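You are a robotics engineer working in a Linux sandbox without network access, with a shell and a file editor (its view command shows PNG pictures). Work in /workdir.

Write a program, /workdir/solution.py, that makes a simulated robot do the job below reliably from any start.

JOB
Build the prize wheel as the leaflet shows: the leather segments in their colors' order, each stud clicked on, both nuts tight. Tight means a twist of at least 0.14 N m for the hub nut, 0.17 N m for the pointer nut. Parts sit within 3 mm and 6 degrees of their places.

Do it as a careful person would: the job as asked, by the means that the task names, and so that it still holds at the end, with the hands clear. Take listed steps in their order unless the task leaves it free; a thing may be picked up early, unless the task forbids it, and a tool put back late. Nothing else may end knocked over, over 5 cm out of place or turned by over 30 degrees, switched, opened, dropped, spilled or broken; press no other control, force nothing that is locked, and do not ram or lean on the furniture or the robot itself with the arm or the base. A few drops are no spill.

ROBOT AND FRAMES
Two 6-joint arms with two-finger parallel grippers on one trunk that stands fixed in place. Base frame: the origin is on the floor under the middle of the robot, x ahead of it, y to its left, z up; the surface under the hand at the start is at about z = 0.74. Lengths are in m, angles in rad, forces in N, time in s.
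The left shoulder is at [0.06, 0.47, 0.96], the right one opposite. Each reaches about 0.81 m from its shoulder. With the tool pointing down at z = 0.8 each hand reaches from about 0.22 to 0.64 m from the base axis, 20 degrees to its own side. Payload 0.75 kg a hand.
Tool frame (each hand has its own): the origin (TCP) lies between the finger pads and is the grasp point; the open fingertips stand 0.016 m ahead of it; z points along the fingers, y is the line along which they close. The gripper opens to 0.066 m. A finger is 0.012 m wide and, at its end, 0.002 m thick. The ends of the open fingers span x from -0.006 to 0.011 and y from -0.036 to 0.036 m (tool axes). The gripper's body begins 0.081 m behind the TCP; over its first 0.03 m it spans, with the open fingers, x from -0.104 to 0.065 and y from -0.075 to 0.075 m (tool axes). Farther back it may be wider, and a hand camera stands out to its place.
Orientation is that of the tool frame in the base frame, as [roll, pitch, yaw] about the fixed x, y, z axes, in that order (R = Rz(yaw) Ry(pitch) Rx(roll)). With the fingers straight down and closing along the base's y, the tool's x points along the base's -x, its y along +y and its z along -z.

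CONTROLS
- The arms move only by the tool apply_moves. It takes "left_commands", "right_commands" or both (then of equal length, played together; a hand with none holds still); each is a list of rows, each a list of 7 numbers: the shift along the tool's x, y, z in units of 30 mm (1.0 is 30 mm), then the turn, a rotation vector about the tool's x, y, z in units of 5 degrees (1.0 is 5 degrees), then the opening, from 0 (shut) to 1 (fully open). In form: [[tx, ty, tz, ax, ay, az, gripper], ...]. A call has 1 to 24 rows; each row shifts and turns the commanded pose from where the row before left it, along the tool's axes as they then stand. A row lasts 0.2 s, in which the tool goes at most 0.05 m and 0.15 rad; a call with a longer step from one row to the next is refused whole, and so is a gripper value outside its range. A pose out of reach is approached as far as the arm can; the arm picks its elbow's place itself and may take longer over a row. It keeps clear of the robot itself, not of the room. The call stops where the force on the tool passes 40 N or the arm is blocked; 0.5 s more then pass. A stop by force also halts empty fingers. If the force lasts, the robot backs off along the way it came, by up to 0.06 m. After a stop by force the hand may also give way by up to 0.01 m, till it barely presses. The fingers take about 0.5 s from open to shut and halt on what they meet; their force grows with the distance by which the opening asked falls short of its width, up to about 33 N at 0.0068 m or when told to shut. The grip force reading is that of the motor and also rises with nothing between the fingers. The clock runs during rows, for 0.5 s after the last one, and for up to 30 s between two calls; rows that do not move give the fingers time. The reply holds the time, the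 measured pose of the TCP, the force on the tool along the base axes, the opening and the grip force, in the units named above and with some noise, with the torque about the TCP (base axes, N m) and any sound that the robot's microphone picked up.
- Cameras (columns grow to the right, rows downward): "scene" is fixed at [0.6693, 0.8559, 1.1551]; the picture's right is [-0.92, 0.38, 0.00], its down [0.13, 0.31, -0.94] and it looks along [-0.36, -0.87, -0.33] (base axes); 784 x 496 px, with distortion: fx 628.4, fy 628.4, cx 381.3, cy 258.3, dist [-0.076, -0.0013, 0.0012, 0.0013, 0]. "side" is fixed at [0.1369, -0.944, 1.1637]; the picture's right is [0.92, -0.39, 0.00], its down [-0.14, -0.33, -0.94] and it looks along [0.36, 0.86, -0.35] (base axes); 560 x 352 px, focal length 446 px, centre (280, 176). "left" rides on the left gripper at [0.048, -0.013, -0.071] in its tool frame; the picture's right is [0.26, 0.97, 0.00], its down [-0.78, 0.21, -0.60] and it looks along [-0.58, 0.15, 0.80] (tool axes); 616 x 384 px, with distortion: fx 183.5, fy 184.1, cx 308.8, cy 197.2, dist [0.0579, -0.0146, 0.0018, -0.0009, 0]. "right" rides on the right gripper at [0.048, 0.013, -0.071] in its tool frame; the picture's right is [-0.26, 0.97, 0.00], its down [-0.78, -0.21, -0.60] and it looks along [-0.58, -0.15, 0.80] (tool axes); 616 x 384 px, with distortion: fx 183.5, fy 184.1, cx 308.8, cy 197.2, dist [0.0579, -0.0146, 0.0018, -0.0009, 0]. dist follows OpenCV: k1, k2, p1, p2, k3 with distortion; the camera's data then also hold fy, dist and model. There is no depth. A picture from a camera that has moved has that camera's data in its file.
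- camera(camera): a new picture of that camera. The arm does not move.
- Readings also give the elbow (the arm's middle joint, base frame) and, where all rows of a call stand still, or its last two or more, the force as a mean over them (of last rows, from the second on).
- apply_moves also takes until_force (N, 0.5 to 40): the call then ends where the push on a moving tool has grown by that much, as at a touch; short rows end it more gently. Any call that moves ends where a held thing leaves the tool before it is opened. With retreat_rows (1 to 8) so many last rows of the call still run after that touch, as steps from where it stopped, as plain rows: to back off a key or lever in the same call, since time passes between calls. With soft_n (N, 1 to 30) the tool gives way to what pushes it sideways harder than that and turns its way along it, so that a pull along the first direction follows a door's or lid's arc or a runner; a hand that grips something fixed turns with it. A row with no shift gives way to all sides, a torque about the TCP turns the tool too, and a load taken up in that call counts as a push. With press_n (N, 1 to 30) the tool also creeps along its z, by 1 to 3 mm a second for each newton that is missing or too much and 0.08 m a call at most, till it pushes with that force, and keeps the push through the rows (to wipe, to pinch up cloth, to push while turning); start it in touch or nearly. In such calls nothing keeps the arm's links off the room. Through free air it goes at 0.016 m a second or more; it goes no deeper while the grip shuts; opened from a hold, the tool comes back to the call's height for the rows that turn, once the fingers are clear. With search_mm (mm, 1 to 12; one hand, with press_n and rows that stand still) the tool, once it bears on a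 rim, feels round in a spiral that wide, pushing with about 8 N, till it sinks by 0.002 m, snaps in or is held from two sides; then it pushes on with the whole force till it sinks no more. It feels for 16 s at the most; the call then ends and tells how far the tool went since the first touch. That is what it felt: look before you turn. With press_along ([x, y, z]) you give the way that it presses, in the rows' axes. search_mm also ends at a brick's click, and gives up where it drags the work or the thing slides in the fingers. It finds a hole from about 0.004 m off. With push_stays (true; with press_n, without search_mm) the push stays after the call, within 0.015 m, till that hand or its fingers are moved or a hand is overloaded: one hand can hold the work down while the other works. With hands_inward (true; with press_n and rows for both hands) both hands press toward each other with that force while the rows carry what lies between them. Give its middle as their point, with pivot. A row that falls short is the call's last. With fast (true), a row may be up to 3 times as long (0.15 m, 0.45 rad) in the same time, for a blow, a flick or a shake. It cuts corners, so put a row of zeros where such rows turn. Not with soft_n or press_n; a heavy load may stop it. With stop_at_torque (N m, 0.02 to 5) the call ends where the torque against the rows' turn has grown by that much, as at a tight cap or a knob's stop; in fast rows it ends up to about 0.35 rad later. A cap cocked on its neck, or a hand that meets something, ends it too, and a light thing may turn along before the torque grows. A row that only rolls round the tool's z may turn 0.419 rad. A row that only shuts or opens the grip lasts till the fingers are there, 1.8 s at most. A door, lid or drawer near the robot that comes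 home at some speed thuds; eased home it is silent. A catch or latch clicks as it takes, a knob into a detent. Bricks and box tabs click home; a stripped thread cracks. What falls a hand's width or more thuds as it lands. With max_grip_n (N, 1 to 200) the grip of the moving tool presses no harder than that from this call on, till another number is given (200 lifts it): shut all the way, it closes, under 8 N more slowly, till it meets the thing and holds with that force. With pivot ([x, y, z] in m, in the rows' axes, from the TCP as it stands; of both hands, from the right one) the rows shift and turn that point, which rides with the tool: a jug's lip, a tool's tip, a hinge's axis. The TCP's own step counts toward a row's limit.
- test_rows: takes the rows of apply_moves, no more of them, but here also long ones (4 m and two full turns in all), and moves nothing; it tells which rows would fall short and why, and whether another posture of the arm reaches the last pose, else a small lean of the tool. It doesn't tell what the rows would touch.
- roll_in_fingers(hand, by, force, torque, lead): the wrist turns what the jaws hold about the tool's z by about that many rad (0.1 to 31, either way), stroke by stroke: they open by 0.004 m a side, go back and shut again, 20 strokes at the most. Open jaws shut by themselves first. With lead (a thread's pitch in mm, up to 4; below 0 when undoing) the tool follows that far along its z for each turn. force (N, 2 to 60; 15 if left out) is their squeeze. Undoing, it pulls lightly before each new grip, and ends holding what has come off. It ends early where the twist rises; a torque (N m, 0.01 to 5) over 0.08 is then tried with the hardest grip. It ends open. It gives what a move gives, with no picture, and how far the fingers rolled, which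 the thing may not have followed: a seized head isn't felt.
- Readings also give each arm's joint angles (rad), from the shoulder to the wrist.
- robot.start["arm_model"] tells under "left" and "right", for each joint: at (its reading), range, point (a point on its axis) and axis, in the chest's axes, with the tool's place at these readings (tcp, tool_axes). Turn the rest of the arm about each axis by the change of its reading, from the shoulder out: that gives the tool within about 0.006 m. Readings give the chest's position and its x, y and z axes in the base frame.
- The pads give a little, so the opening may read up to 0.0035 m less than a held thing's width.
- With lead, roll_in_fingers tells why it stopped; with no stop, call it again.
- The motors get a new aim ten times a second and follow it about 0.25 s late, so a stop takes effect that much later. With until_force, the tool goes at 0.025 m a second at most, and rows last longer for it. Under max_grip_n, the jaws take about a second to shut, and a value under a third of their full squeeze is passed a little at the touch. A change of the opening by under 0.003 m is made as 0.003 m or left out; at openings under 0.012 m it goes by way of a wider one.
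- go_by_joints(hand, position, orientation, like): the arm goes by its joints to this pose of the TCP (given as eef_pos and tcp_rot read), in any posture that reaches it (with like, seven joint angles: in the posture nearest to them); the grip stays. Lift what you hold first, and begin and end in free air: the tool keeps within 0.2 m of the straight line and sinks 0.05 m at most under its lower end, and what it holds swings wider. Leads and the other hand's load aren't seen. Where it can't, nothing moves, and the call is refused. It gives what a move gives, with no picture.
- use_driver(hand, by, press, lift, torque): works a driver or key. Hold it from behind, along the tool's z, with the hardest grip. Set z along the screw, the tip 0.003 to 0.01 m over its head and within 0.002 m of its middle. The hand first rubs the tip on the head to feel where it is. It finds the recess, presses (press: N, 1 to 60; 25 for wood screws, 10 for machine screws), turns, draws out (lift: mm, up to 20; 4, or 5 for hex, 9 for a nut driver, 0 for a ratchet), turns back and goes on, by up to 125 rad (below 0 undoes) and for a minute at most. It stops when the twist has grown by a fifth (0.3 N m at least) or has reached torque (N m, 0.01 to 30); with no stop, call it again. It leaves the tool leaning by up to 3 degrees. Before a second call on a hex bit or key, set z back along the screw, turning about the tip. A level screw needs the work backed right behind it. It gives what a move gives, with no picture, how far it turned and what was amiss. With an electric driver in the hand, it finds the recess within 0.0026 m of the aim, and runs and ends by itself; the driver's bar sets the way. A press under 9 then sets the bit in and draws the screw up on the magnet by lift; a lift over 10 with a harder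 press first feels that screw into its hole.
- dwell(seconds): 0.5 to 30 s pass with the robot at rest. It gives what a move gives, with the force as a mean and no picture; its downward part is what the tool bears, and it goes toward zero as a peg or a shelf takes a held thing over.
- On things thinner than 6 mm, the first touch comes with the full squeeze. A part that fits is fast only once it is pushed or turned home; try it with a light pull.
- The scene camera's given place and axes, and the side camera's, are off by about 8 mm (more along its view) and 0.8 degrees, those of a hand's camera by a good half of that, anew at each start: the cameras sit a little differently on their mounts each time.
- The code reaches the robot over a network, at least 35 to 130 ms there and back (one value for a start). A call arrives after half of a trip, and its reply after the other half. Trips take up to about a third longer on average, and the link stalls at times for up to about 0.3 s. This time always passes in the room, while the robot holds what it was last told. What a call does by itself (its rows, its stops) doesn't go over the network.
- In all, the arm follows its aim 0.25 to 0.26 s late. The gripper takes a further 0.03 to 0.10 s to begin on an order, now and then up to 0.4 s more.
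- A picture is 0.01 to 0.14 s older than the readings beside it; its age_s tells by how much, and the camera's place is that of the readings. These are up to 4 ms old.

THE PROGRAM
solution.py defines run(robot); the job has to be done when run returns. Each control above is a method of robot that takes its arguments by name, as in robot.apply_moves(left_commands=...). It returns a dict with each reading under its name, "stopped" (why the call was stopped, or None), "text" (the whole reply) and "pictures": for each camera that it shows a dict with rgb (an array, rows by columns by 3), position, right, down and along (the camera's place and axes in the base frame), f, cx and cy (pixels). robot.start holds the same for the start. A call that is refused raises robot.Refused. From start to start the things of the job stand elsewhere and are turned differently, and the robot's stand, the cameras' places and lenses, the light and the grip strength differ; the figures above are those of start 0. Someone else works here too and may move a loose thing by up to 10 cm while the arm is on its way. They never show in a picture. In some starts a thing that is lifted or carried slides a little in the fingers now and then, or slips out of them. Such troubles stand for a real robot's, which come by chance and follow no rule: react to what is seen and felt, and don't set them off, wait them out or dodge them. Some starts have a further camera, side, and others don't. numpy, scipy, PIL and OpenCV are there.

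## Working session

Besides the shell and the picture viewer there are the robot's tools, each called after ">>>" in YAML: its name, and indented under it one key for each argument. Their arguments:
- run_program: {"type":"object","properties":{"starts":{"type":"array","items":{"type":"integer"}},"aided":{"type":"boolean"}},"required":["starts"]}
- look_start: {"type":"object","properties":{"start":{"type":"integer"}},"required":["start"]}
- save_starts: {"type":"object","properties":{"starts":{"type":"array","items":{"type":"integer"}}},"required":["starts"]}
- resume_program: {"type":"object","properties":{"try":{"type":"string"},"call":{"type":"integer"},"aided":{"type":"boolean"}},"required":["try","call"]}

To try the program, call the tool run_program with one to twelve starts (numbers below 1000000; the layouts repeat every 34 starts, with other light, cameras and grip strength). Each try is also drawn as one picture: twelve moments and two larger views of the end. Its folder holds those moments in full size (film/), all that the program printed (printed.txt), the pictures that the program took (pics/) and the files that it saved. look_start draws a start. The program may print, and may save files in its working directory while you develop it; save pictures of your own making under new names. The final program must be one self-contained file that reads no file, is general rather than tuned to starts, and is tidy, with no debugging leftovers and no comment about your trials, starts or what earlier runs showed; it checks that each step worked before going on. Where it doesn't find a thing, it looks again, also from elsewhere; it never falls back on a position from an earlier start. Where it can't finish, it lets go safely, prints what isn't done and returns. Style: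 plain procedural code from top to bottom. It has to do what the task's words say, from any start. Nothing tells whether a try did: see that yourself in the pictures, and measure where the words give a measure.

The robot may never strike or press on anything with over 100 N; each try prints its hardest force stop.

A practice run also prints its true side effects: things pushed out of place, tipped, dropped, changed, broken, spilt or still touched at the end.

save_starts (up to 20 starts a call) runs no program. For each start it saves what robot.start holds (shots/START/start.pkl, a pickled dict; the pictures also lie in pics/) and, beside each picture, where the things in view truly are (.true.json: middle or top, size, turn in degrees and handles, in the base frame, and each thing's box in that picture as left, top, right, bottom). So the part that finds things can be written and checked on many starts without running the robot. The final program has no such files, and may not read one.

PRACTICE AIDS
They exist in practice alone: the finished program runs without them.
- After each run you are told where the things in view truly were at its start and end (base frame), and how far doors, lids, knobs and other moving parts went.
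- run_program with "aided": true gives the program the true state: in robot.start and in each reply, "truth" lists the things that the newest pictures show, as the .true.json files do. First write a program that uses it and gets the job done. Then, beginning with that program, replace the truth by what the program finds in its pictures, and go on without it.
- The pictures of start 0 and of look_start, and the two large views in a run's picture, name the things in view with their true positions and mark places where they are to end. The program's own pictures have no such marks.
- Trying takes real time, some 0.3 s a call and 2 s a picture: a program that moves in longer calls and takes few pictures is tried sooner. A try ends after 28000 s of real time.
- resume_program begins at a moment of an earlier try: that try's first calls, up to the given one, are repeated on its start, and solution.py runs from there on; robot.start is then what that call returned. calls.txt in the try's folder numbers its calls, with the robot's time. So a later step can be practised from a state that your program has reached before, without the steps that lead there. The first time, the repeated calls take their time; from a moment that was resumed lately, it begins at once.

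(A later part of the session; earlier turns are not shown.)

```bash
cd /workdir && cat src/f_motion.py src/g_plan.py
```

```text
# ---------------------------------------------------------------- moving an arm

FULL_OPENING = 0.066
TRAVEL_HEIGHT = 0.878
JOINT_STIFFNESS = np.array([43, 265, 227, 10.4, 37, 10.4])
PAD = np.array([3.5, 0, 11]) * MM
SURVEY = ((0.29, 0.1, 0.96, 15), (0.37, 0.06, 0.97, 15), (0.46, 0.14, 0.96, 15), (0.52, 0.27, 0.95, 150),
          (0.56, 0.4, 0.95, 15), (0.45, 0.44, 0.96, 15), (0.31, 0.42, 0.96, 15))


def begin_motion(robot):
    world.robot, world.clicks = robot, 0
    for hand in world.hands.values():
        hand.slack, hand.grip, hand.reply = np.zeros(6), 1.0, robot.start
        hand.command = hand.joints - droop(hand, hand.joints)[0]


def joints_at(hand, tool):
    """The joint readings at which the tool truly has a pose."""
    return joints_for(hand.side, inverse(place(hand.parent)) @ tool, LINKS + hand.errors[6:]) - hand.errors[:6]


def tool_at(hand, joints):
    return place(hand.parent) @ chain(hand.side, joints + hand.errors[:6], LINKS + hand.errors[6:])[0]


def reachable(hand, tool, stretch=0.0):
    joints = joints_at(hand, tool)
    return (joints > JOINT_RANGE[0] - [0, 0, stretch, 0, stretch / 2, 0]).all() and (joints < JOINT_RANGE[1]).all()


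def levers(hand, joints, point):
    """How fast each joint moves a point of the tool."""
    frame, motions = chain(hand.side, joints)
    return motions[:3, :6] + np.cross(motions[3:, :6].T, carry(frame, point)).T


def droop(hand, joints):
    """How far the joints sag under the arm's weight, and how far their friction lets them trail."""
    speeds = levers(hand, joints, -0.1 * Z)
    sag = -speeds[2] * [0, 0.04, 0.033, 0, 0, 0]
    return sag, np.array([0.0022 / norm(speeds[:, 0]), -0.026 * speeds[2, 1], 0.008, 0.003, 0.003, 0.0045])


def free_joints(hand):
    """Where the joints come to rest under their present aim if nothing touches the arm."""
    sag, play = droop(hand, hand.joints)
    return hand.command + sag - play * hand.slack


def anchor(hand, share=1.0):
    """Infers from the readings of a free arm where its motors aim."""
    hand.command = hand.command + share * (hand.joints - free_joints(hand))


def recall(hand):
    """Puts the arm of the estimate where the last readings have it."""
    hand.opening = hand.reply[hand.name + '_grip_width']
    set_joints(hand, joints_for(hand.side, inverse(hand.shoulder) @ tool_reading(hand.reply, hand.name)))


def take_reply(hand, reply):
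    hand.reply = reply
    recall(hand)
    world.clicks += any(line.startswith('heard') and 'snap' in line for line in reply['text'].splitlines())
    if 'commanded pose is now the measured one' in reply['text']:
        hand.command, hand.slack = hand.joints, np.zeros(6)


def drive(hand, path, **options):
    """Sends the motors' aim through a list of joint angles. Tells whether a torque that was asked for ended it."""
    rows = []
    for joints in path:
        start, frame = hand.command, chain(hand.side, hand.command)[0]
        whole = gap(frame, chain(hand.side, joints)[0])
        count = int(max(norm(whole[:3]) / 0.04, norm(whole[3:]) / 0.13, abs(joints - start).max() / 0.16)) + 1
        for share in np.arange(1, count + 1) / count:
            before, frame = frame, chain(hand.side, start + share * (joints - start))[0]
            rows.append([*(gap(before, frame) / np.repeat([0.03, 5 * DEG], 3)).tolist(), float(hand.grip)])
        hand.command, hand.slack = joints, np.clip(hand.slack + (joints - start) / droop(hand, joints)[1], -1, 1)
    for first in range(0, len(rows), 24):
        take_reply(hand, world.robot.apply_moves(**{hand.name + '_commands': rows[first:first + 24]}, **options))
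        if hand.reply['stopped']:
            anchor(hand, 'commanded pose is now the measured one' not in hand.reply['text'])
            if 'stop_at_torque' in options and 'limit' not in hand.reply['stopped']:
                return True
            raise Trouble(f'the {hand.name} arm was {hand.reply["stopped"]}')
        if 'out of reach' in hand.reply['text']:
            anchor(hand)
            raise Trouble(f'the {hand.name} arm cannot go where it should')
    return False


def follow(hand, path, force=None, learn=0.5, **options):
    """Moves the joints along a path in spite of sag and friction, bearing on what it touches with a force.

    learn is how far the end of the path may be trusted to lie in free air.
    """
    aims, before, slack = [], free_joints(hand), hand.slack
    for joints in path:
        sag, play = droop(hand, joints)
        if force is not None:
            joints = joints + force @ levers(hand, joints, PAD) / JOINT_STIFFNESS
        slack = np.where(abs(joints - before) > 5e-4, np.sign(joints - before), slack)
        aims.append(joints - sag + play * slack)
        before = joints
    stopped = drive(hand, aims, **options)
    anchor(hand, learn if force is None else 0.0)
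    return stopped


def line(hand, start, goal, spacing=0.02):
    """Joint angles along a straight move of the tool."""
    step = gap(start, goal)
    count = int(max(norm(step[:3]) / spacing, norm(step[3:]) / 0.1)) + 1
    return [joints_at(hand, nudge(start, step * share)) for share in np.arange(1, count + 1) / count]


def glide(hand, goal, spacing=0.02, **options):
    follow(hand, line(hand, place(hand), goal, spacing), **options)


def inch(hand, goal, count=1):
    """Moves the joints on by just as much as takes the tool to a near goal."""
    step = joints_at(hand, goal) - hand.joints
    follow(hand, free_joints(hand) + np.outer(np.arange(1, count + 1) / count, step), learn=0)


def swing(hand, point, shift):
    """Moves a point of the tool by a small level shift with the wrist alone, which has little friction."""
    wrist = carry(place(hand), -LINKS[2] * Z)
    lever = carry(place(hand), point) - wrist
    shift = np.r_[shift, -shift @ lever[:2] / lever[2]]
    inch(hand, pose(wrist, spin(np.cross(lever, shift) / (lever @ lever))) @ pose(-wrist) @ place(hand))


def poise(hand, goal, onward, tolerance):
    """Brings a free tool to a goal, each joint coming from the side that suits going on to another pose."""
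    joints, point = joints_at(hand, goal), hand.held.local[:3, 3] if hand.held else PAD
    ways = np.where(joints_at(hand, onward) - joints < -1e-3, -1, 1)
    run_up = ways * droop(hand, joints)[1] * [1, 0.5, 1, 1, 1, 1]
    for attempt in range(7):
        miss = carry(place(hand), point) - carry(goal, point)
        if (hand.slack == ways)[1:3].all() and norm(miss) < 3 * MM and norm(gap(goal, place(hand))[3:]) < 1.3 * DEG:
            if norm(miss[:2]) < tolerance:
                return
            swing(hand, point, -miss[:2])
            log('swing', ((carry(place(hand), point) - carry(goal, point)) * 1e3).round(1))
        else:
            path = line(hand, place(hand), goal)[:-1]
            follow(hand, path + [joints - share * run_up for share in (1, 1, 0.99, 0.6, 0.3, 0.1, 0)], learn=0)
            log('poise', ((carry(place(hand), point) - carry(goal, point)) * 1e3).round(1))
            if attempt and (place(hand) - goal)[2, 3] > 8 * MM:
                raise Trouble(f'something is in the way of the {hand.name} hand')
            anchor(hand, 0.7)


def creep(hand, shift):
    """Moves a poised tool on by a short shift, slowly and with no joint turning back."""
    inch(hand, pose(shift) @ place(hand), int(norm(shift) / 0.004) + 1)


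def relax(hand):
    """Takes all push out of the arm, which friction then holds where it is."""
    drive(hand, [hand.joints - droop(hand, hand.joints)[0]])
    hand.slack = np.zeros(6)


def set_grip(hand, opening, squeeze=200):
    """Opens or shuts the fingers on the spot."""
    hand.grip = min(opening / FULL_OPENING, 1.0)
    rows = [[0] * 6 + [float(hand.grip)]]
    take_reply(hand, world.robot.apply_moves(**{hand.name + '_commands': rows}, max_grip_n=squeeze))


def lowest(hand, tool):
    """How far down the gripper and its load reach."""
    points = [carry(tool, GRIPPER_CORNERS)]
    if hand.held:
        points.append(carry(tool @ hand.held.local, hand.held.shape.points))
    return np.vstack(points)[:, 2].min()


def aloft(hand, tool):
    """The pose raised over all parts, and drawn toward the shoulder if it is too far out there."""
    tool = raised(tool, max(0.0, TRAVEL_HEIGHT - lowest(hand, tool)))
    inward = (hand.shoulder - tool)[:3, 3] * [1, 1, 0]
    while joints_at(hand, tool)[2] < JOINT_RANGE[0, 2] - 0.15 and norm(tool[:2, 3] - hand.shoulder[:2, 3]) > 0.3:
        tool = pose(0.005 * inward) @ tool
    return tool


def sweep(hand, goal):
    """Takes the tool up, over everything and down to a goal."""
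    start, end = aloft(hand, place(hand)), aloft(hand, goal)
    path = line(hand, place(hand), start, 0.035)
    twists = joints_at(hand, start)[5], joints_at(hand, end)[5]
    wrists = [carry(frame, -LINKS[2] * Z) for frame in (start, end)]
    count = int(max(norm(wrists[1] - wrists[0]) / 0.07, abs(twists[1] - twists[0]) / 0.25, 2)) + 1
    for share in np.arange(1, count + 1) / count:
        axis = (1 - share) * start[:3, 2] + share * end[:3, 2]
        axes = tool_axes(0, np.arctan2(norm(axis[:2]), -axis[2]), heading(axis))
        joints = joints_at(hand, pose((1 - share) * wrists[0] + share * wrists[1] + LINKS[2] * axes[:, 2], axes))
        joints[5] = (1 - share) * twists[0] + share * twists[1]
        path.append(joints_at(hand, aloft(hand, tool_at(hand, joints))))
    follow(hand, path + path[-1:] + line(hand, end, goal, 0.03), learn=1.0)


def park(hand):
    rest = pose([0.28, -0.5 * hand.side, 0.98], tool_axes(0))
    if norm((place(hand) - rest)[:3, 3]) > 0.05:
        sweep(hand, rest)


def travel(hand, goal):
    """Takes the tool to a goal, with the other arm out of the way."""
    for other in world.hands.values():
        if other is not hand:
            park(other)
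    sweep(hand, goal)


def snap(hand):
    view = make_view(hand, world.robot.camera(camera=hand.name)['pictures'][hand.name])
    enter(view)
    return view


def outward(hand, point):
    return heading(np.asarray(point) - hand.shoulder[:3, 3])


def span(hand, points):
    """The level distance of points from a hand's shoulder."""
    return norm(np.asarray(points)[..., :2] - hand.shoulder[:2, 3])


def nearest_hand(point):
    return min(world.hands.values(), key=lambda hand: span(hand, point))


def survey(twist=0):
    """Pictures of the whole work area from both hands, with the cameras turned by some degrees."""
    views = []
    for hand in world.hands.values():
        hand.grip = 1.0
        for x, y, z, yaw in SURVEY:
            point = np.array([x, -hand.side * y - 0.05, z])
            goals = (pose(point, tool_axes((yaw + twist) * DEG * hand.side, tilt * DEG, outward(hand, point)))
                     for tilt in range(0, 45, 4))
            goal = next((goal for goal in goals if reachable(hand, goal)), None)
            if goal is not None:
                travel(hand, goal)
                views.append(snap(hand))
    return views


# ---------------------------------------------------------------- choosing grips and places

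# Where the pads take each kind of part (mm), and the tool's yaws that fit it (degrees; None for any).
GRIPS = {'plinth': ((0, 0, 36), None), 'bush': ((0, 0, 8), None), 'disc': ((0, 0, 22), None),
         'segment': ((-3.3, 0, 7), (90, 270)), 'stud': ((0, 0, 6.5), None), 'cover': ((0, 0, 8), None),
         'hub nut': ((0, 0, 12), None), 'post': ((0, 0, 36), (0, 90, 180, 270)), 'arrow': ((10, 0, 6.2), (0, 180)),
         'pointer nut': ((0, 0, 10.5), None)}
FINGERTIP = BLADE[:2] * [MM, 0, MM]
ROOMY_RANGE = JOINT_RANGE + [[0, 0, 0, 0, 0, 0.1], [-0.1, -0.05, -0.1, -0.1, -0.1, -0.1]]
EASY_SPAN = 0.55
PRESS_OPENING = 4 * MM
TRUNK = np.array([0.185, np.inf, 0.89])


def skin(shape, spacing):
    """Points along all edges of a shape."""
    return np.vstack([np.linspace(*ends, int(norm(ends[1] - ends[0]) / spacing) + 2) for ends in shape.ends])


BARE_FINGER, BARE_BODY = solid([BLADE, KNUCKLE, FINGER_ROOT]), solid([BODY])
FINGER_SKIN, BODY_SKIN = skin(BARE_FINGER, 4 * MM), skin(BARE_BODY, 10 * MM)
MAT_CORE = solid([prism(mirrored([(163, 418), (-163, 418)]), 0, 8)])


def distance_to(shape, frame, points):
    """How near points come to a shape, up to 2 cm."""
    points, nearest = carry(inverse(frame), points), 0.02
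    for hull in shape.hulls:
        near = points[norm(points - hull.middle) < hull.radius + 0.02]
        if len(near):
            nearest = min(nearest, (near @ hull.planes[:, :3].T + hull.planes[:, 3]).max(1).min())
    return nearest


def room(tool, opening, skip=None):
    """The least distance of the gripper from things. Table and mat, which may be touched, count as smaller."""
    pieces = [(BARE_FINGER, frame, FINGER_SKIN) for frame in finger_frames(tool, opening)]
    pieces.append((BARE_BODY, tool, BODY_SKIN))
    points = np.vstack([carry(frame, spots) for _, frame, spots in pieces])
    nearest = points[:, 2].min() - TABLE + 4 * MM
    for thing in world.things.values():
        frame = place(thing)
        if thing.kind == 'mat':
            distance = distance_to(MAT_CORE, frame, points)
            nearest = min(nearest, max(distance, 1.5 * MM + distance / 4))
        elif thing is not skip and norm(middle(thing) - tool[:3, 3]) < thing.shape.radius + 0.2:
            corners = carry(frame, thing.shape.points)
            nearest = min(nearest, distance_to(thing.shape, frame, points),
                          *(distance_to(shape, piece, corners) for shape, piece, _ in pieces))
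    return nearest


def crowding(tool, opening, skip=None, turn=0.0):
    """How cramped the gripper is, with the wheel turned by an angle; infinite if it touches."""
    disc = world.things['disc']
    present, disc.local = disc.local, turned(disc.local, turn)
    free = room(tool, opening, skip)
    disc.local = present
    return np.inf if free < 1 * MM else np.interp(free / MM, (1, 2, 5), (3.5, 1.2, 0))


def strain(hand, tool):
    """How awkward a pose is for the arm; infinite if it or the way up from it is out of reach."""
    joints = joints_at(hand, tool)
    if (joints < ROOMY_RANGE[0]).any() or (joints > ROOMY_RANGE[1]).any():
        return np.inf
    if not reachable(hand, raised(tool, 0.03), 0.1) or (carry(tool, GRIPPER_CORNERS) < TRUNK).all(1).any():
        return np.inf
    return 0.1 * joints[5] ** 2 + 0.5 * joints[3] ** 2 + 3 * max(0, 0.95 - joints[2]) + 20 * max(0, joints[1] - 1.05)


def option(frame, cost=0.0, turn=0.0):
    """A pose to choose, with its cost and the turn of the wheel that it needs."""
    return Record(frame=frame, cost=cost, turn=turn)


def cheapest(hand, options, opening, skip, limit):
    """The tool pose with the lowest cost under a limit, counting strain and crowding."""
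    best = None
    rated = [option(choice.frame, choice.cost + strain(hand, choice.frame), choice.turn)
             for choice in options if choice.cost < limit]
    for choice in sorted(rated, key=lambda choice: choice.cost):
        if choice.cost >= limit:
            break
        choice.cost += crowding(choice.frame, opening, skip, choice.turn)
        if choice.cost < limit:
            best, limit = choice, choice.cost
    return best


def pads_at(point, axes, floor, aside=0.0):
    """The tool with its pads at or beside a point, or as much higher as keeps its tips off a floor."""
    point = point + aside * axes[:, 0]
    tips = (FINGERTIP - PAD) @ axes[2] + point[2]
    return pose(point - axes @ PAD + max(0, floor + 2 * MM - tips.min()) * Z, axes)


def tips_on(point, axes):
    """The tool with its fingertips resting on a point."""
    return pose(point - axes @ FINGERTIP.mean(0) + np.ptp(FINGERTIP @ axes[2]) / 2 * Z, axes)


def approach_opening(thing):
    return min(thing.shape.width + 14 * MM, FULL_OPENING)


def release_opening(thing):
    return thing.shape.width + 8 * MM


def leeway(thing):
    """How far off its middle a part may be gripped, to keep clear of what is next to it."""
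    return (0, -2 * MM, 2 * MM) if thing.kind == 'stud' else (0,)


def plan_move(thing, places, most_tilt=45, keep_turn=False):
    """The best hand and grip with which an upright thing gets to one of some places, or None."""
    along_mat = heading((inverse(place(thing)) @ place(world.things['mat']))[:3, 0]) / DEG
    point, yaws = np.array(GRIPS[thing.kind][0]) * MM, GRIPS[thing.kind][1] or along_mat + np.arange(0, 360, 18)
    groups = [[yaw] for yaw in yaws] if keep_turn or thing.shape.symmetry == 1 else [yaws]
    tilts = sorted(range(-most_tilt, most_tilt + 1, 5), key=abs)
    best, limit = None, np.inf
    for tilt, hand, group, aside in itertools.product(tilts, world.hands.values(), groups, leeway(thing)):
        grips = [pads_at(point, tool_axes(yaw * DEG, tilt * DEG), 0, aside) for yaw in group]
        starts = [option(place(thing) @ grip, max(tilt / 15, -tilt / 20) + 0.5 * bool(aside)) for grip in grips]
        start = cheapest(hand, starts, approach_opening(thing), None, limit)
        if start:
            ends = [option(end.frame @ grip, start.cost + end.cost, end.turn) for end in places for grip in grips]
            end = cheapest(hand, ends, release_opening(thing), thing, limit)
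            if end:
                grip, limit = inverse(place(thing)) @ start.frame, end.cost
                best = Record(hand=hand, grip=grip, target=end.frame @ inverse(grip), turn=end.turn, cost=end.cost,
                              tilt=tilt)
    return best


def footprint(thing):
    return carry(place(thing), thing.shape.points)


def clearance(skip, *reserved):
    """A function that tells how far points on the table are from things and from reserved areas."""
    free = np.ones((400, 250), np.uint8)
    others = [footprint(thing) for thing in world.things.values() if thing.kind != 'mat' and thing not in skip]
    for points in (*others, *reserved):
        cells = (points[:, :2] + [0, 0.8]) / CELL
        cv2.fillConvexPoly(free, cv2.convexHull(cells.round().astype(np.int32)), 0)
    distances = cv2.distanceTransform(free, cv2.DIST_L2, 5) * CELL

    def at(points):
        cells = np.clip((points[..., :2] + [0, 0.8]) / CELL, 0, [249, 399]).round().astype(int)
        return distances[cells[..., 1], cells[..., 0]]
    return at


def free_places(thing, receiver, giver, *reserved):
    """Places on the mat where one hand can leave a thing upright for another."""
    radius = norm((thing.shape.points - thing.shape.middle)[:, :2]).max()
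    points = np.array([(x, y, MAT) for x in np.arange(0.28, 0.62, 0.01) for y in np.arange(-0.5, 0.5, 0.01)])
    free = clearance([thing], *reserved)(points) - radius
    costs = ((0.04 - free).clip(0) / 0.02 + (span(receiver, points) - EASY_SPAN).clip(0) / 0.01
             + (span(giver, points) - EASY_SPAN).clip(0) / 0.05 + norm(points - place(thing)[:3, 3]) / 0.5
             + ~on_mat(points, radius + 0.025) * 0.5)
    costs[(free < 8 * MM) | ~on_mat(points, min(radius + 0.01, 0.04))] = np.inf
    places = []
    while len(places) < 5 and costs.min() < np.inf:
        places.append((points[costs.argmin()], costs.min()))
        costs[norm(points - places[-1][0]) < 0.035] = np.inf
    yaws = np.arange(0, 360, 30) * DEG if thing.shape.symmetry in (1, 4) else [0.0]
    return [option(rested(thing.shape, spin(yaw * Z), point), cost) for point, cost in places for yaw in yaws]


def strain_to_right(hand, frame):
    """How awkward the grip would be that sets a part upright from a pose on its side."""
    if lean(frame) < 60 * DEG:
        return 0.0
    return min(strain(hand, pose(frame[:3, 3], tool_axes(heading(way * frame[:3, 2]), -way * 45 * DEG))) for way in (1, -1))


def plan_righting(thing, *reserved):
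    """A grip and a place with which a tumbled part gets upright, or else onto its side in the open; or None."""
    frame = place(thing)
    point = carry(frame, np.array(GRIPS[thing.kind][0]) * MM)
    hand, floor = nearest_hand(point), footprint(thing)[:, 2].min()
    lines = [frame[:3, :3] @ spin(yaw * DEG * Z) @ Y for yaw in GRIPS[thing.kind][1] or range(0, 360, 10)]
    flattest = min(abs(across[2]) for across in lines)
    yaws = {round(heading(across) / DEG - 90) for across in lines if abs(across[2]) < flattest + 0.03}
    if thing.kind == 'stud' and abs(frame[2, 2]) < 0.3:
        yaws |= {round(heading(frame[:3, 2]) / DEG + side) for side in (-90, 90)}
    spots = {tuple(end.frame[:2, 3]): end for end in free_places(thing, hand, hand, *reserved)}.values()
    choices = []
    for yaw, aside, first, last in itertools.product(yaws, leeway(thing), range(-45, 46, 5), range(-45, 46, 5)):
        tool = pads_at(point, tool_axes(yaw * DEG, first * DEG), floor, aside)
        left = np.arccos(np.clip(tool_axes(0, last * DEG)[2] @ tool[:3, :3].T @ frame[:3, 2], -1, 1)) / DEG
        if left < 27 or 65 < left < 110:
            cost = max(0, left - 12) / 6 if left < 27 else 9 + max(0, left - 88) / 5
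            choices.append((cost + (first ** 2 + last ** 2) / 1500 + 0.5 * bool(aside), (yaw, aside, first), last, tool))
    best, limit, starts = None, np.inf, {}
    for cost, key, last, tool in sorted(choices, key=lambda choice: choice[0]):
        if key not in starts:
            starts[key] = cheapest(hand, [option(tool)], approach_opening(thing), None, limit - cost)
        if starts[key]:
            grip = inverse(frame) @ tool
            ends = [option(set_on_floor(thing, grip, pose(end.frame[:3, 3], tool_axes(way * DEG, last * DEG))),
                           cost + starts[key].cost + end.cost)
                    for end in spots for way in range(0, 360, 30) if cost + end.cost < limit]
            for end in ends:
                end.cost += strain_to_right(hand, end.frame @ inverse(grip))
            end = cheapest(hand, ends, release_opening(thing), thing, limit)
            if end:
                best, limit = Record(hand=hand, grip=grip, target=end.frame @ inverse(grip), cost=end.cost), end.cost
    return best


def set_on_floor(thing, grip, tool):
    """The tool raised or lowered until its tips or the thing in its grip meet the floor."""
    points = np.vstack([carry(tool @ inverse(grip), thing.shape.points), carry(tool, FINGERTIP)])
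    return raised(tool, floor_height(tool[:3, 3]) - points[:, 2].min())


def plan_dial(turn):
    """The hand and the poses with which shut fingertips turn the wheel by an angle, or None."""
    disc, best, limit = world.things['disc'], None, np.inf
    shares = np.linspace(0, 1, 2 * int(abs(turn) / 0.25) + 3)
    segments = [thing.local[:3, 3] for thing in world.things.values()
                if thing.kind == 'segment' and thing.parent is disc]
    for tilt, hand, sector, side in itertools.product(range(0, 40, 8), world.hands.values(), range(6), (17, -17)):
        point = spin((60 * sector + side) * DEG * Z) @ [0.078, 0, 7.8 * MM]
        point[2] += 14 * MM * any(norm(point - segment) < 0.035 for segment in segments)
        points = [carry(turned(place(disc), share * turn), point) for share in shares]
        way = outward(hand, points[len(points) // 2])
        tools = [tips_on(point, tool_axes(way, tilt * DEG)) for point in points]
        cost = tilt / 15 + max(strain(hand, tool) for tool in tools) + hand.name.startswith('l') * 0.1
        for share, tool in zip(shares, tools):
            if cost < limit:
                cost += crowding(raised(tool, 6 * MM), 0, None, share * turn) / len(tools)
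        if cost < limit:
            best, limit = Record(hand=hand, tools=tools, opening=0), cost
    return best


def plan_press(stud):
    """The hand, its pose and the turn of the wheel with which the fingertips bear on a stud, or None."""
    disc, best = world.things['disc'], None
    for hand in world.hands.values():
        options = []
        for turn, tilt, twist in itertools.product(np.arange(-150, 181, 30) * DEG, range(0, 21, 4), (0, -90, 90)):
            top = carry(turned(place(disc), turn) @ stud.local, stud.shape.height * Z)
            axes = tool_axes(outward(hand, top) + twist * DEG, tilt * DEG, outward(hand, top))
            options.append(option(tips_on(top, axes), tilt / 10 + (3 + abs(turn)) * bool(turn), turn))
        choice = cheapest(hand, options, PRESS_OPENING, stud, best.cost if best else np.inf)
        if choice:
            best, choice.hand = choice, hand
    return best


def plan_slide(thing):
    """The hand and the poses with which two fingertips slide a flat part to where it is easier to grip, or None."""
    frame, free = place(thing), clearance([thing])
    top = carry(frame, np.array([*GRIPS[thing.kind][0][:2], 0]) * MM + thing.shape.height * Z)
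    hand, outline = nearest_hand(top), skin(thing.shape, 0.01)
    way, least = outward(hand, top), min(free(carry(frame, outline)).min(), 6 * MM)
    grips = [pads_at(np.array(GRIPS[thing.kind][0]) * MM, tool_axes(yaw * DEG, tilt * DEG), 0)
             for yaw in GRIPS[thing.kind][1] or [0, 60, 120] for tilt in (-30, -15, 0, 15, 30)]

    def trouble(frame):
        wrists = np.array([carry(frame @ grip, -LINKS[2] * Z) for grip in grips])
        return max(span(hand, wrists).min(), 0.5) - 2 * min(free(carry(frame, outline)).min(), 0.015)

    choices = []
    for length, bearing, turn in itertools.product((0, 0.02, 0.04, 0.07), range(0, 360, 30), (-35, -20, 0, 20, 35)):
        moves = [pose(top + share * length * spin(bearing * DEG * Z)[:, 0], spin(share * turn * DEG * Z)) @ pose(-top)
                 for share in np.linspace(0, 1, 6)]
        swept = np.array([carry(move @ frame, outline) for move in moves])
        climbs = (on_mat(swept) & (swept[..., 2] < MAT - 3 * MM)).sum(1)
        if free(swept).min() >= least and climbs.max() <= climbs[0] + 2 and in_work_area(swept[-1]).all():
            if on_mat(carry(moves[-1], top), 0.01) or not on_mat(top):
                choices.append((trouble(moves[-1] @ frame) + 0.05 * length, turn, moves))
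    for cost, turn, moves in sorted(choices, key=lambda choice: choice[0])[:40]:
        for tilt in range(0, 50, 5):
            tools = [move @ tips_on(top, tool_axes(way - turn * DEG / 2, tilt * DEG)) for move in moves]
            if cost < trouble(frame) and all(strain(hand, tool) + crowding(tool, 0.014, thing) < 4 for tool in tools):
                return Record(hand=hand, tools=tools, opening=0.014)
    return None


def plan_drag(handle, rate, fixed):
    """A move of the plinth by a handle on its spindle, with the parts that are in its way; or None.

    rate tells the cost of places for spindle and pointer pin. The things in fixed stay where they are.
    """
    plinth, things = world.things['plinth'], list(world.things.values())
    frame, shares = place(plinth), np.linspace(0.1, 1, 10)
    outline = carry(frame, skin(solid([plinth.shape.hulls[0].points / MM]), 0.01))
    corners = carry(frame, plinth.shape.hulls[0].points)
    loose = {thing: clearance(things, footprint(thing)) for thing in things
             if thing.kind not in ('mat', 'plinth') and not thing.mounted}
    shifts = np.array([(x, y, 0) for x in np.arange(-0.2, 0.1, 0.01) for y in np.arange(-0.3, 0.3, 0.01)] + [0 * Z])
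    costs = rate(frame[:3, 3] + shifts, carry(frame, POINTER_PIN * X) + shifts) + norm(shifts) / 0.3
    choices = []
    for shift, cost in zip(shifts, costs):
        if cost < costs[-1] - 0.5 and (on_mat(corners + shift, -0.01) >= on_mat(corners, -0.01)).all():
            swept, margins = outline + shares[:, None, None] * shift, 0.01 + 0.1 * shares * norm(shift)
            in_way = [thing for thing, free in loose.items()
                      if (free(swept).min(1) < np.minimum(free(outline).min() - CELL, margins)).any()]
            choices.append((cost + sum(np.inf if thing in fixed else 1.5 for thing in in_way), shift, in_way))
    for cost, shift, in_way in sorted(choices, key=lambda choice: choice[0]):
        plan = cost < costs[-1] - 0.5 and plan_move(handle, [option(pose(shift) @ place(handle))], 35, keep_turn=True)
        if plan:
            plan.shift, plan.in_way, plan.lane = shift, in_way, np.vstack([corners, corners + shift])
            return plan
    return None
```

```bash
cd /workdir && cat src/h_handling.py
```

```text
# ---------------------------------------------------------------- keeping track of the parts

def unsettle(thing, amount):
    """Allows for a thing having moved by some millimetres in the ways that are open to it."""
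    if thing.parent in world.hands.values():
        loosen(thing, amount * np.array([MM, 0.1 * MM, MM, 0.003, 0.03, 0.003]), place(thing.parent) @ pose(PAD))
    elif thing.mounted:
        loosen(thing, amount * MM / PIN_CIRCLE * np.r_[0, 0, 0, 0, 0, thing.kind == 'disc'])
        unsettle(thing.parent, amount / 2)
    else:
        loosen(thing, amount * np.array([MM, MM, 0.05 * MM, 0.001, 0.001, 0.3 * MM / thing.shape.radius]),
               pose(middle(thing)))


def check_for_slip(view, thing):
    """Takes a held thing to have slid in the fingers if it then fits the view clearly better."""
    covariance, score = world.covariance.copy(), thing.score
    unsettle(thing, 3)
    if not track(view, thing, score + 0.13):
        world.covariance, thing.score = covariance, score
    else:
        log('SLID', score, thing.score)


def look(hand, *things):
    """Takes a picture and fits things in it. Each thing's `seen` tells whether the picture bore it out."""
    view, things = snap(hand), list(dict.fromkeys(things))
    for thing in things:
        thing.seen = track(view, thing)
        if thing.seen is False and thing.kind != 'mat':
            unsettle(thing, 5)
            thing.seen = track(view, thing)
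        elif thing.seen and thing is hand.held and thing.score < 0.8:
            check_for_slip(view, thing)
    log('look', *('%s%s%.0f' % (t.name[:4].strip() + t.name[5:6] * (t.kind == 'stud'), {True: '+', False: '-', None: '?'}[t.seen], t.score * 100) for t in things))
    signs = [thing.seen for thing in wheel() if thing in things]
    if False in signs and True not in signs:
        world.things['plinth'].sure = False
        raise Trouble('the wheel is not where it was')
    return view


def check_colours(view):
    """Corrects the wheel's angle by whole sectors where the colours of its segments say so."""
    disc, to_camera = world.things.get('disc'), inverse(place(view.hand.camera))
    free, votes = open_pixels(view, blockers(view, world.things.values()), 5), np.zeros(6)
    for sectors, segment in itertools.product(range(6), mounted('segment')):
        frame = to_camera @ turned(place(disc), sectors * 60 * DEG) @ segment.local
        pixels = project(view, carry(frame, level(circle(13), 14)[None] * MM)).astype(np.float32)
        colours, shown = (cv2.remap(image, pixels, None, cv2.INTER_NEAREST) for image in (colour_map(view), free))
        votes[sectors] += np.mean(shown * (colours == list(COLOURS).index(segment.name)))
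    log('colours', votes.round(1))
    if votes.max() > 2 * votes[0] + 0.5:
        disc.local = turned(disc.local, votes.argmax() * 60 * DEG)


def vantage(hand, point, distance, twist=0.0):
    """A free pose of the tool that points at a spot from about that far."""
    way = outward(hand, point)
    choices = itertools.product((0, 0.02, 0.04, 0.07, 0.1, 0.15, 0.2), range(0, 50, 8))
    for extra, tilt in sorted(choices, key=lambda choice: choice[0] + choice[1] * MM):
        tool = pose(point, tool_axes(way + twist, tilt * DEG, way)) @ pose([0.02, 0, -distance - extra])
        if strain(hand, tool) < np.inf and room(tool, FULL_OPENING) > 0.012:
            return tool
    raise Trouble('there is no place to look from')


def views_of(point, distance, twists, *things):
    """Pictures of a point from several sides, in which the mat and some things are fitted."""
    hand = nearest_hand(point)
    hand.grip, views = 1.0, []
    for twist in twists:
        travel(hand, vantage(hand, point, distance, twist * DEG))
        views.append(look(hand, world.things['mat'], *things))
    return views


def examine(name, point):
    """Looks closely at whether and how a part lies at a point."""
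    kind, floor = PARTS[name][0], floor_height(point)
    point, landmarks = np.r_[point[:2], floor + 8 * MM], wheel() if floor > MAT else []
    if kind in CIRCLES:
        return match_part(name, views_of(point, 0.035, (-110, 0, 110), *landmarks), point)
    return find_part(name, views_of(point, 0.035 + SHAPES[kind].radius, (-60, 60), *landmarks), max(floor, MAT), True, point)


def spots_in(name, views, on_wheel=False):
    """Where views suggest that a part lies, beside the wheel or on it."""
    if PARTS[name][0] in CIRCLES:
        spots = round_spots(views, PARTS[name][0], [world.things.get(name)] + wheel() * on_wheel)
        return [point for point in spots if (floor_height(point) > MAT) == on_wheel][:2]
    floor = floor_height(carry(place(world.things['plinth']), 0.06 * X)) if on_wheel else MAT
    return [middle(world.things[name])] if find_part(name, views, floor, True) else []


def likely_places(name):
    """Yields places at which a part may lie, looking ever wider for it."""
    if name in world.things:
        last_seen = middle(world.things[name])
        yield last_seen
        yield from spots_in(name, views_of(np.r_[last_seen[:2], floor_height(last_seen)], 0.13, (-110, 0, 110)))
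    if name != 'plinth':
        hub = carry(place(world.things['plinth']), [0.02, 0, 0.04])
        yield from spots_in(name, views_of(hub, 0.1, (-110, 0, 110), *wheel()), True)
    for twist in (-80, 0):
        views = survey(twist)
        yield from spots_in(name, views)
        for other in [thing for thing in world.things.values() if thing.name in PARTS and thing not in wheel()]:
            if other.kind not in CIRCLES and not other.mounted:
                find_part(other.name, views, MAT, True)
        yield from spots_in(name, views)


def locate(name):
    """Makes sure of where and how a loose part lies."""
    if not (name in world.things and world.things[name].sure):
        if not any(examine(name, point) for point in likely_places(name)):
            raise Trouble(f'the {name} is not to be found')
        log('located', name, middle(world.things[name]), 'lean %.0f' % (lean(place(world.things[name])) / DEG), truth_near(world.things[name]))
    world.things[name].sure = True
    return world.things[name]


def locate_wheel():
    """Finds the plinth again, with all that is on it, near where it stood."""
    plinth, choices = world.things['plinth'], []
    before, doubt = plinth.local, np.r_[0.015, 0.015, 0.3 * MM, 0.003, 0.003, 0.25]
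    view = views_of(carry(before, 0.04 * Z), 0.14, [0])[0]
    for x, y, yaw in itertools.product(np.arange(-0.1, 0.11, 0.025), np.arange(-0.1, 0.11, 0.025), (-0.35, 0, 0.35)):
        plinth.local = nudge(before, np.array([x, y, 0, 0, 0, yaw]))
        frame = inverse(place(view.hand.camera)) @ plinth.local
        fit = fit_shape(view, plinth.shape, frame, frame, np.diag(np.square(doubt + 0.002)), blockers(view, [plinth]),
                        (12, 12, 9, 6, 4, 2))
        if fit and fit.count > 150:
            choices.append((fit.score, gap(before, place(view.hand.camera) @ fit.frame) * [1, 1, 0, 0, 0, 1]))
    score, step = max(choices, key=lambda choice: choice[0], default=(0, None))
    plinth.local = nudge(before, step) if score > 0.55 else before
    log('wheel found', score, step is not None and mmdeg(step))
    forget(plinth, doubt * [0.3, 0.3, 1, 1, 1, 0.2])
    for disc in mounted('disc'):
        unsettle(disc, 12)
    check_colours(look(view.hand, *wheel()))
    for thing in wheel():
        thing.sure = True


def lose(thing):
    """Notes that a part lies loose somewhere below where it was."""
    hang(thing, None)
    thing.local = rested(thing.shape, thing.local[:3, :3], middle(thing))
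    thing.mounted = thing.sure = thing.fast = False


# ---------------------------------------------------------------- picking and placing

def over(hand, tool, height):
    """A pose above another, drawn back along the fingers as far as the arm's reach demands."""
    ways = [raised(backed(tool, share * height), (1 - share) * height) for share in np.linspace(0, 1, 5)]
    return next((way for way in ways if reachable(hand, way, 0.1)), ways[-1])


def same_turn(frame, like):
    """A round part's pose, turned about its axis to resemble another."""
    between = inverse(frame) @ like
    return turned(frame, np.arctan2(between[1, 0] - between[0, 1], between[0, 0] + between[1, 1]))


def grips(hand, thing):
    """Whether the shut fingers stand as far apart as a thing is wide."""
    return abs(hand.opening + 1.2 * MM - thing.shape.width) < 3.5 * MM


def grasp(thing, plan):
    """Shuts the fingers on a thing."""
    hand, first = plan.hand, place(thing)
    hand.grip = approach_opening(thing) / FULL_OPENING

    def goal():
        return (place(thing) if thing.shape.symmetry else same_turn(place(thing), first)) @ plan.grip

    travel(hand, over(hand, goal(), 0.06))
    look(hand, thing, world.things['mat'])
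    if thing.seen is False:
        thing.sure = False
        raise Trouble(f'the {thing.name} is not where it was')
    poise(hand, over(hand, goal(), 0.02), goal(), 3 * MM)
    look(hand, thing)
    if thing.seen is False or room(goal(), approach_opening(thing)) < -1 * MM or not reachable(hand, goal(), 0.1):
        thing.sure = thing.seen
        raise Trouble(f'the {thing.name} cannot be gripped as planned')
    above = over(hand, goal(), 0.02)
    poise(hand, above, goal(), 0.7 * MM)
    creep(hand, (goal() - above)[:3, 3] + (above - place(hand))[2, 3] * Z)
    log('grasp', thing.name, mmdeg(gap(goal(), place(hand))))
    set_grip(hand, 0)
    if not grips(hand, thing):
        log('opening', hand.opening)
        thing.sure = False
        raise Trouble(f'the fingers missed the {thing.name}')


def centre_in_fingers(hand, thing):
    """Lets the filter learn that a gripped thing lies midway between the pads."""
    point = np.array(GRIPS[thing.kind][0]) * MM
    row = (adjoint(pose(-carry(thing.local, point)) @ thing.local) @ relative_sway(thing, hand))[1:2]
    correct(row / (0.4 * MM), -carry(thing.local, point)[1:2] / (0.4 * MM))


def take(thing, plan):
    """Grips a thing and lifts it."""
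    hand = plan.hand
    grasp(thing, plan)
    hang(thing, hand)
    hand.held, thing.mounted = thing, False
    loosen(thing, np.r_[0.8 * MM, 3 * MM, 0.5 * MM, 0.02, 0.02, 0.04], place(hand) @ pose(PAD))
    centre_in_fingers(hand, thing)
    glide(hand, over(hand, place(hand), 0.03))
    look(hand, thing)
    log('held', hand.opening, mmdeg(gap(inverse(plan.grip), thing.local)))
    check_hold(hand)


def check_hold(hand):
    if not grips(hand, hand.held):
        raise Trouble(f'the {hand.held.name} has slipped')


def open_and_back_off(hand, thing):
    relax(hand)
    set_grip(hand, release_opening(thing))
    glide(hand, over(hand, place(hand), 0.04))


def put_down(hand, target):
    """Leaves the held thing on the mat."""
    thing = hand.held

    def goal():
        frame = target if lean(target) > 5 * DEG or thing.shape.symmetry else same_turn(target, place(thing))
        return set_on_floor(thing, inverse(thing.local), frame @ inverse(thing.local))

    travel(hand, over(hand, set_on_floor(thing, inverse(thing.local), target @ inverse(thing.local)), 0.025))
    unsettle(thing, 1)
    look(hand, thing, world.things['mat'])
    check_hold(hand)
    glide(hand, raised(goal(), 3 * MM))
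    glide(hand, goal(), force=-1.5 * Z)
    log('put down', mmdeg(gap(goal(), place(hand))))
    hang(thing, None)
    hand.held = None
    open_and_back_off(hand, thing)
    if lean(place(thing)) < 50 * DEG:
        upright = rested(thing.shape, same_turn(np.eye(4), place(thing))[:3, :3], middle(thing))
        put_thing(thing.name, thing.kind, upright, np.diag(np.square([2 * MM, 2 * MM, 0.3 * MM, 0.003, 0.003, 0.05])))
        look(hand, thing)
    thing.sure = lean(target) < 5 * DEG and thing.seen


def stroke(thing, plan, push):
    """Moves a thing by pressing the fingertips on its top."""
    hand, before = plan.hand, place(thing)
    hand.grip = plan.opening / FULL_OPENING
    travel(hand, over(hand, plan.tools[0], 0.035))
    look(hand, thing)
    if thing.seen is False and not thing.mounted:
        thing.sure = False
        raise Trouble(f'the {thing.name} is not where it was')
    tools = [place(thing) @ inverse(before) @ tool for tool in plan.tools]
    glide(hand, raised(tools[0], 5 * MM))
    glide(hand, tools[0], force=-push * Z)
    start = place(hand)
    follow(hand, [joints_at(hand, tool) for tool in tools[1:] + tools[-1:]], force=-push * Z)
    log('stroke', mmdeg(gap(tools[0], start)), mmdeg(gap(tools[-1], place(hand))))
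    end = place(hand)
    relax(hand)
    glide(hand, over(hand, place(hand), 0.04))
    return start, end


def wheel_turn():
    return heading(world.things['disc'].local[:3, 0])


def turn_wheel(goal, tolerance):
    """Dials the wheel to an angle on the plinth."""
    disc = world.things['disc']
    for _ in range(8):
        rest = wrap(goal - wheel_turn())
        log('wheel', rest / DEG)
        if abs(rest) < tolerance:
            return
        step = rest / np.ceil(abs(rest) / (75 * DEG))
        plan = plan_dial(step) or plan_dial(step / 2)
        if plan is None:
            raise Trouble('the wheel is out of reach')
        tips = [carry(inverse(place(disc)) @ tool, FINGERTIP.mean(0)) for tool in stroke(disc, plan, 3.5)]
        disc.local = turned(disc.local, wrap(heading(tips[1]) - heading(tips[0])))
        unsettle(disc, 3 + 5 * abs(step))
        before = wheel_turn()
        check_colours(look(plan.hand, *wheel()))
        log('dial error', wrap(wheel_turn() - before) / DEG, truth_line(['disc']))
    raise Trouble('the wheel does not turn as it should')


def slide(thing):
    plan = plan_slide(thing) if thing.kind in ('segment', 'arrow') else None
    if plan is None:
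        thing.sure = False
        raise Trouble(f'the {thing.name} is out of reach')
    start, end = stroke(thing, plan, 5)
    thing.local = end @ inverse(start) @ thing.local
    thing.sure = False


def set_aside(thing, lane):
    """Moves a loose part out of a lane, if it can be gripped."""
    hand = nearest_hand(middle(locate(thing.name)))
    if lean(place(thing)) > 30 * DEG:
        plan = plan_righting(thing, lane)
    else:
        plan = plan_move(thing, free_places(thing, hand, hand, lane))
    if plan:
        log('ASIDE', thing.name, plan.hand.name, plan.cost, plan.target[:3, 3])
        take(thing, plan)
        put_down(plan.hand, plan.target)


def drag(handle, plan):
    """Slides the plinth over the mat by a handle on its spindle."""
    plinth, hand = world.things['plinth'], plan.hand
    log('DRAG', hand.name, plan.tilt, plan.shift)
    grasp(handle, plan)
    start, lag = place(hand), 0
    goal = pose(plan.shift) @ start
    for _ in range(4):
        path = np.array(line(hand, place(hand), goal, 0.008)) + lag
        follow(hand, [*path, path[-1]], force=2.5 * plan.shift / norm(plan.shift) - 2 * Z)
        log('dragged', (place(hand) - start)[:3, 3], force(hand))
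        lag += joints_at(hand, goal) - hand.joints
        if norm((goal - place(hand))[:2, 3]) < 6 * MM:
            break
    relax(hand)
    plinth.local = pose((carry(place(hand), PAD) - carry(start, PAD)) * [1, 1, 0]) @ plinth.local
    loosen(plinth, [3 * MM, 3 * MM, 0, 0, 0, 0.03 + 0.6 * norm(plan.shift)])
    unsettle(world.things['disc'], 5)
    open_and_back_off(hand, handle)
    travel(hand, vantage(hand, place(plinth)[:3, 3] + 0.06 * Z, 0.11, 0.0))
    check_colours(look(hand, world.things['mat'], *wheel()))
    log('plinth', place(plinth)[:3, 3], heading(place(plinth)[:3, 0]) / DEG, truth_line(['plinth', 'disc']))


def move_plinth(handle, rate):
    """Clears the plinth's way and slides it, for as long as that improves its place."""
    fixed = [thing for thing in world.things.values() if thing.name not in PARTS]
    for _ in range(5):
        plan = plan_drag(handle, rate, fixed)
        if plan is None:
            return
        for thing in plan.in_way:
            set_aside(thing, plan.lane)
            fixed.append(thing)
        if not plan.in_way:
            drag(handle, plan)
```

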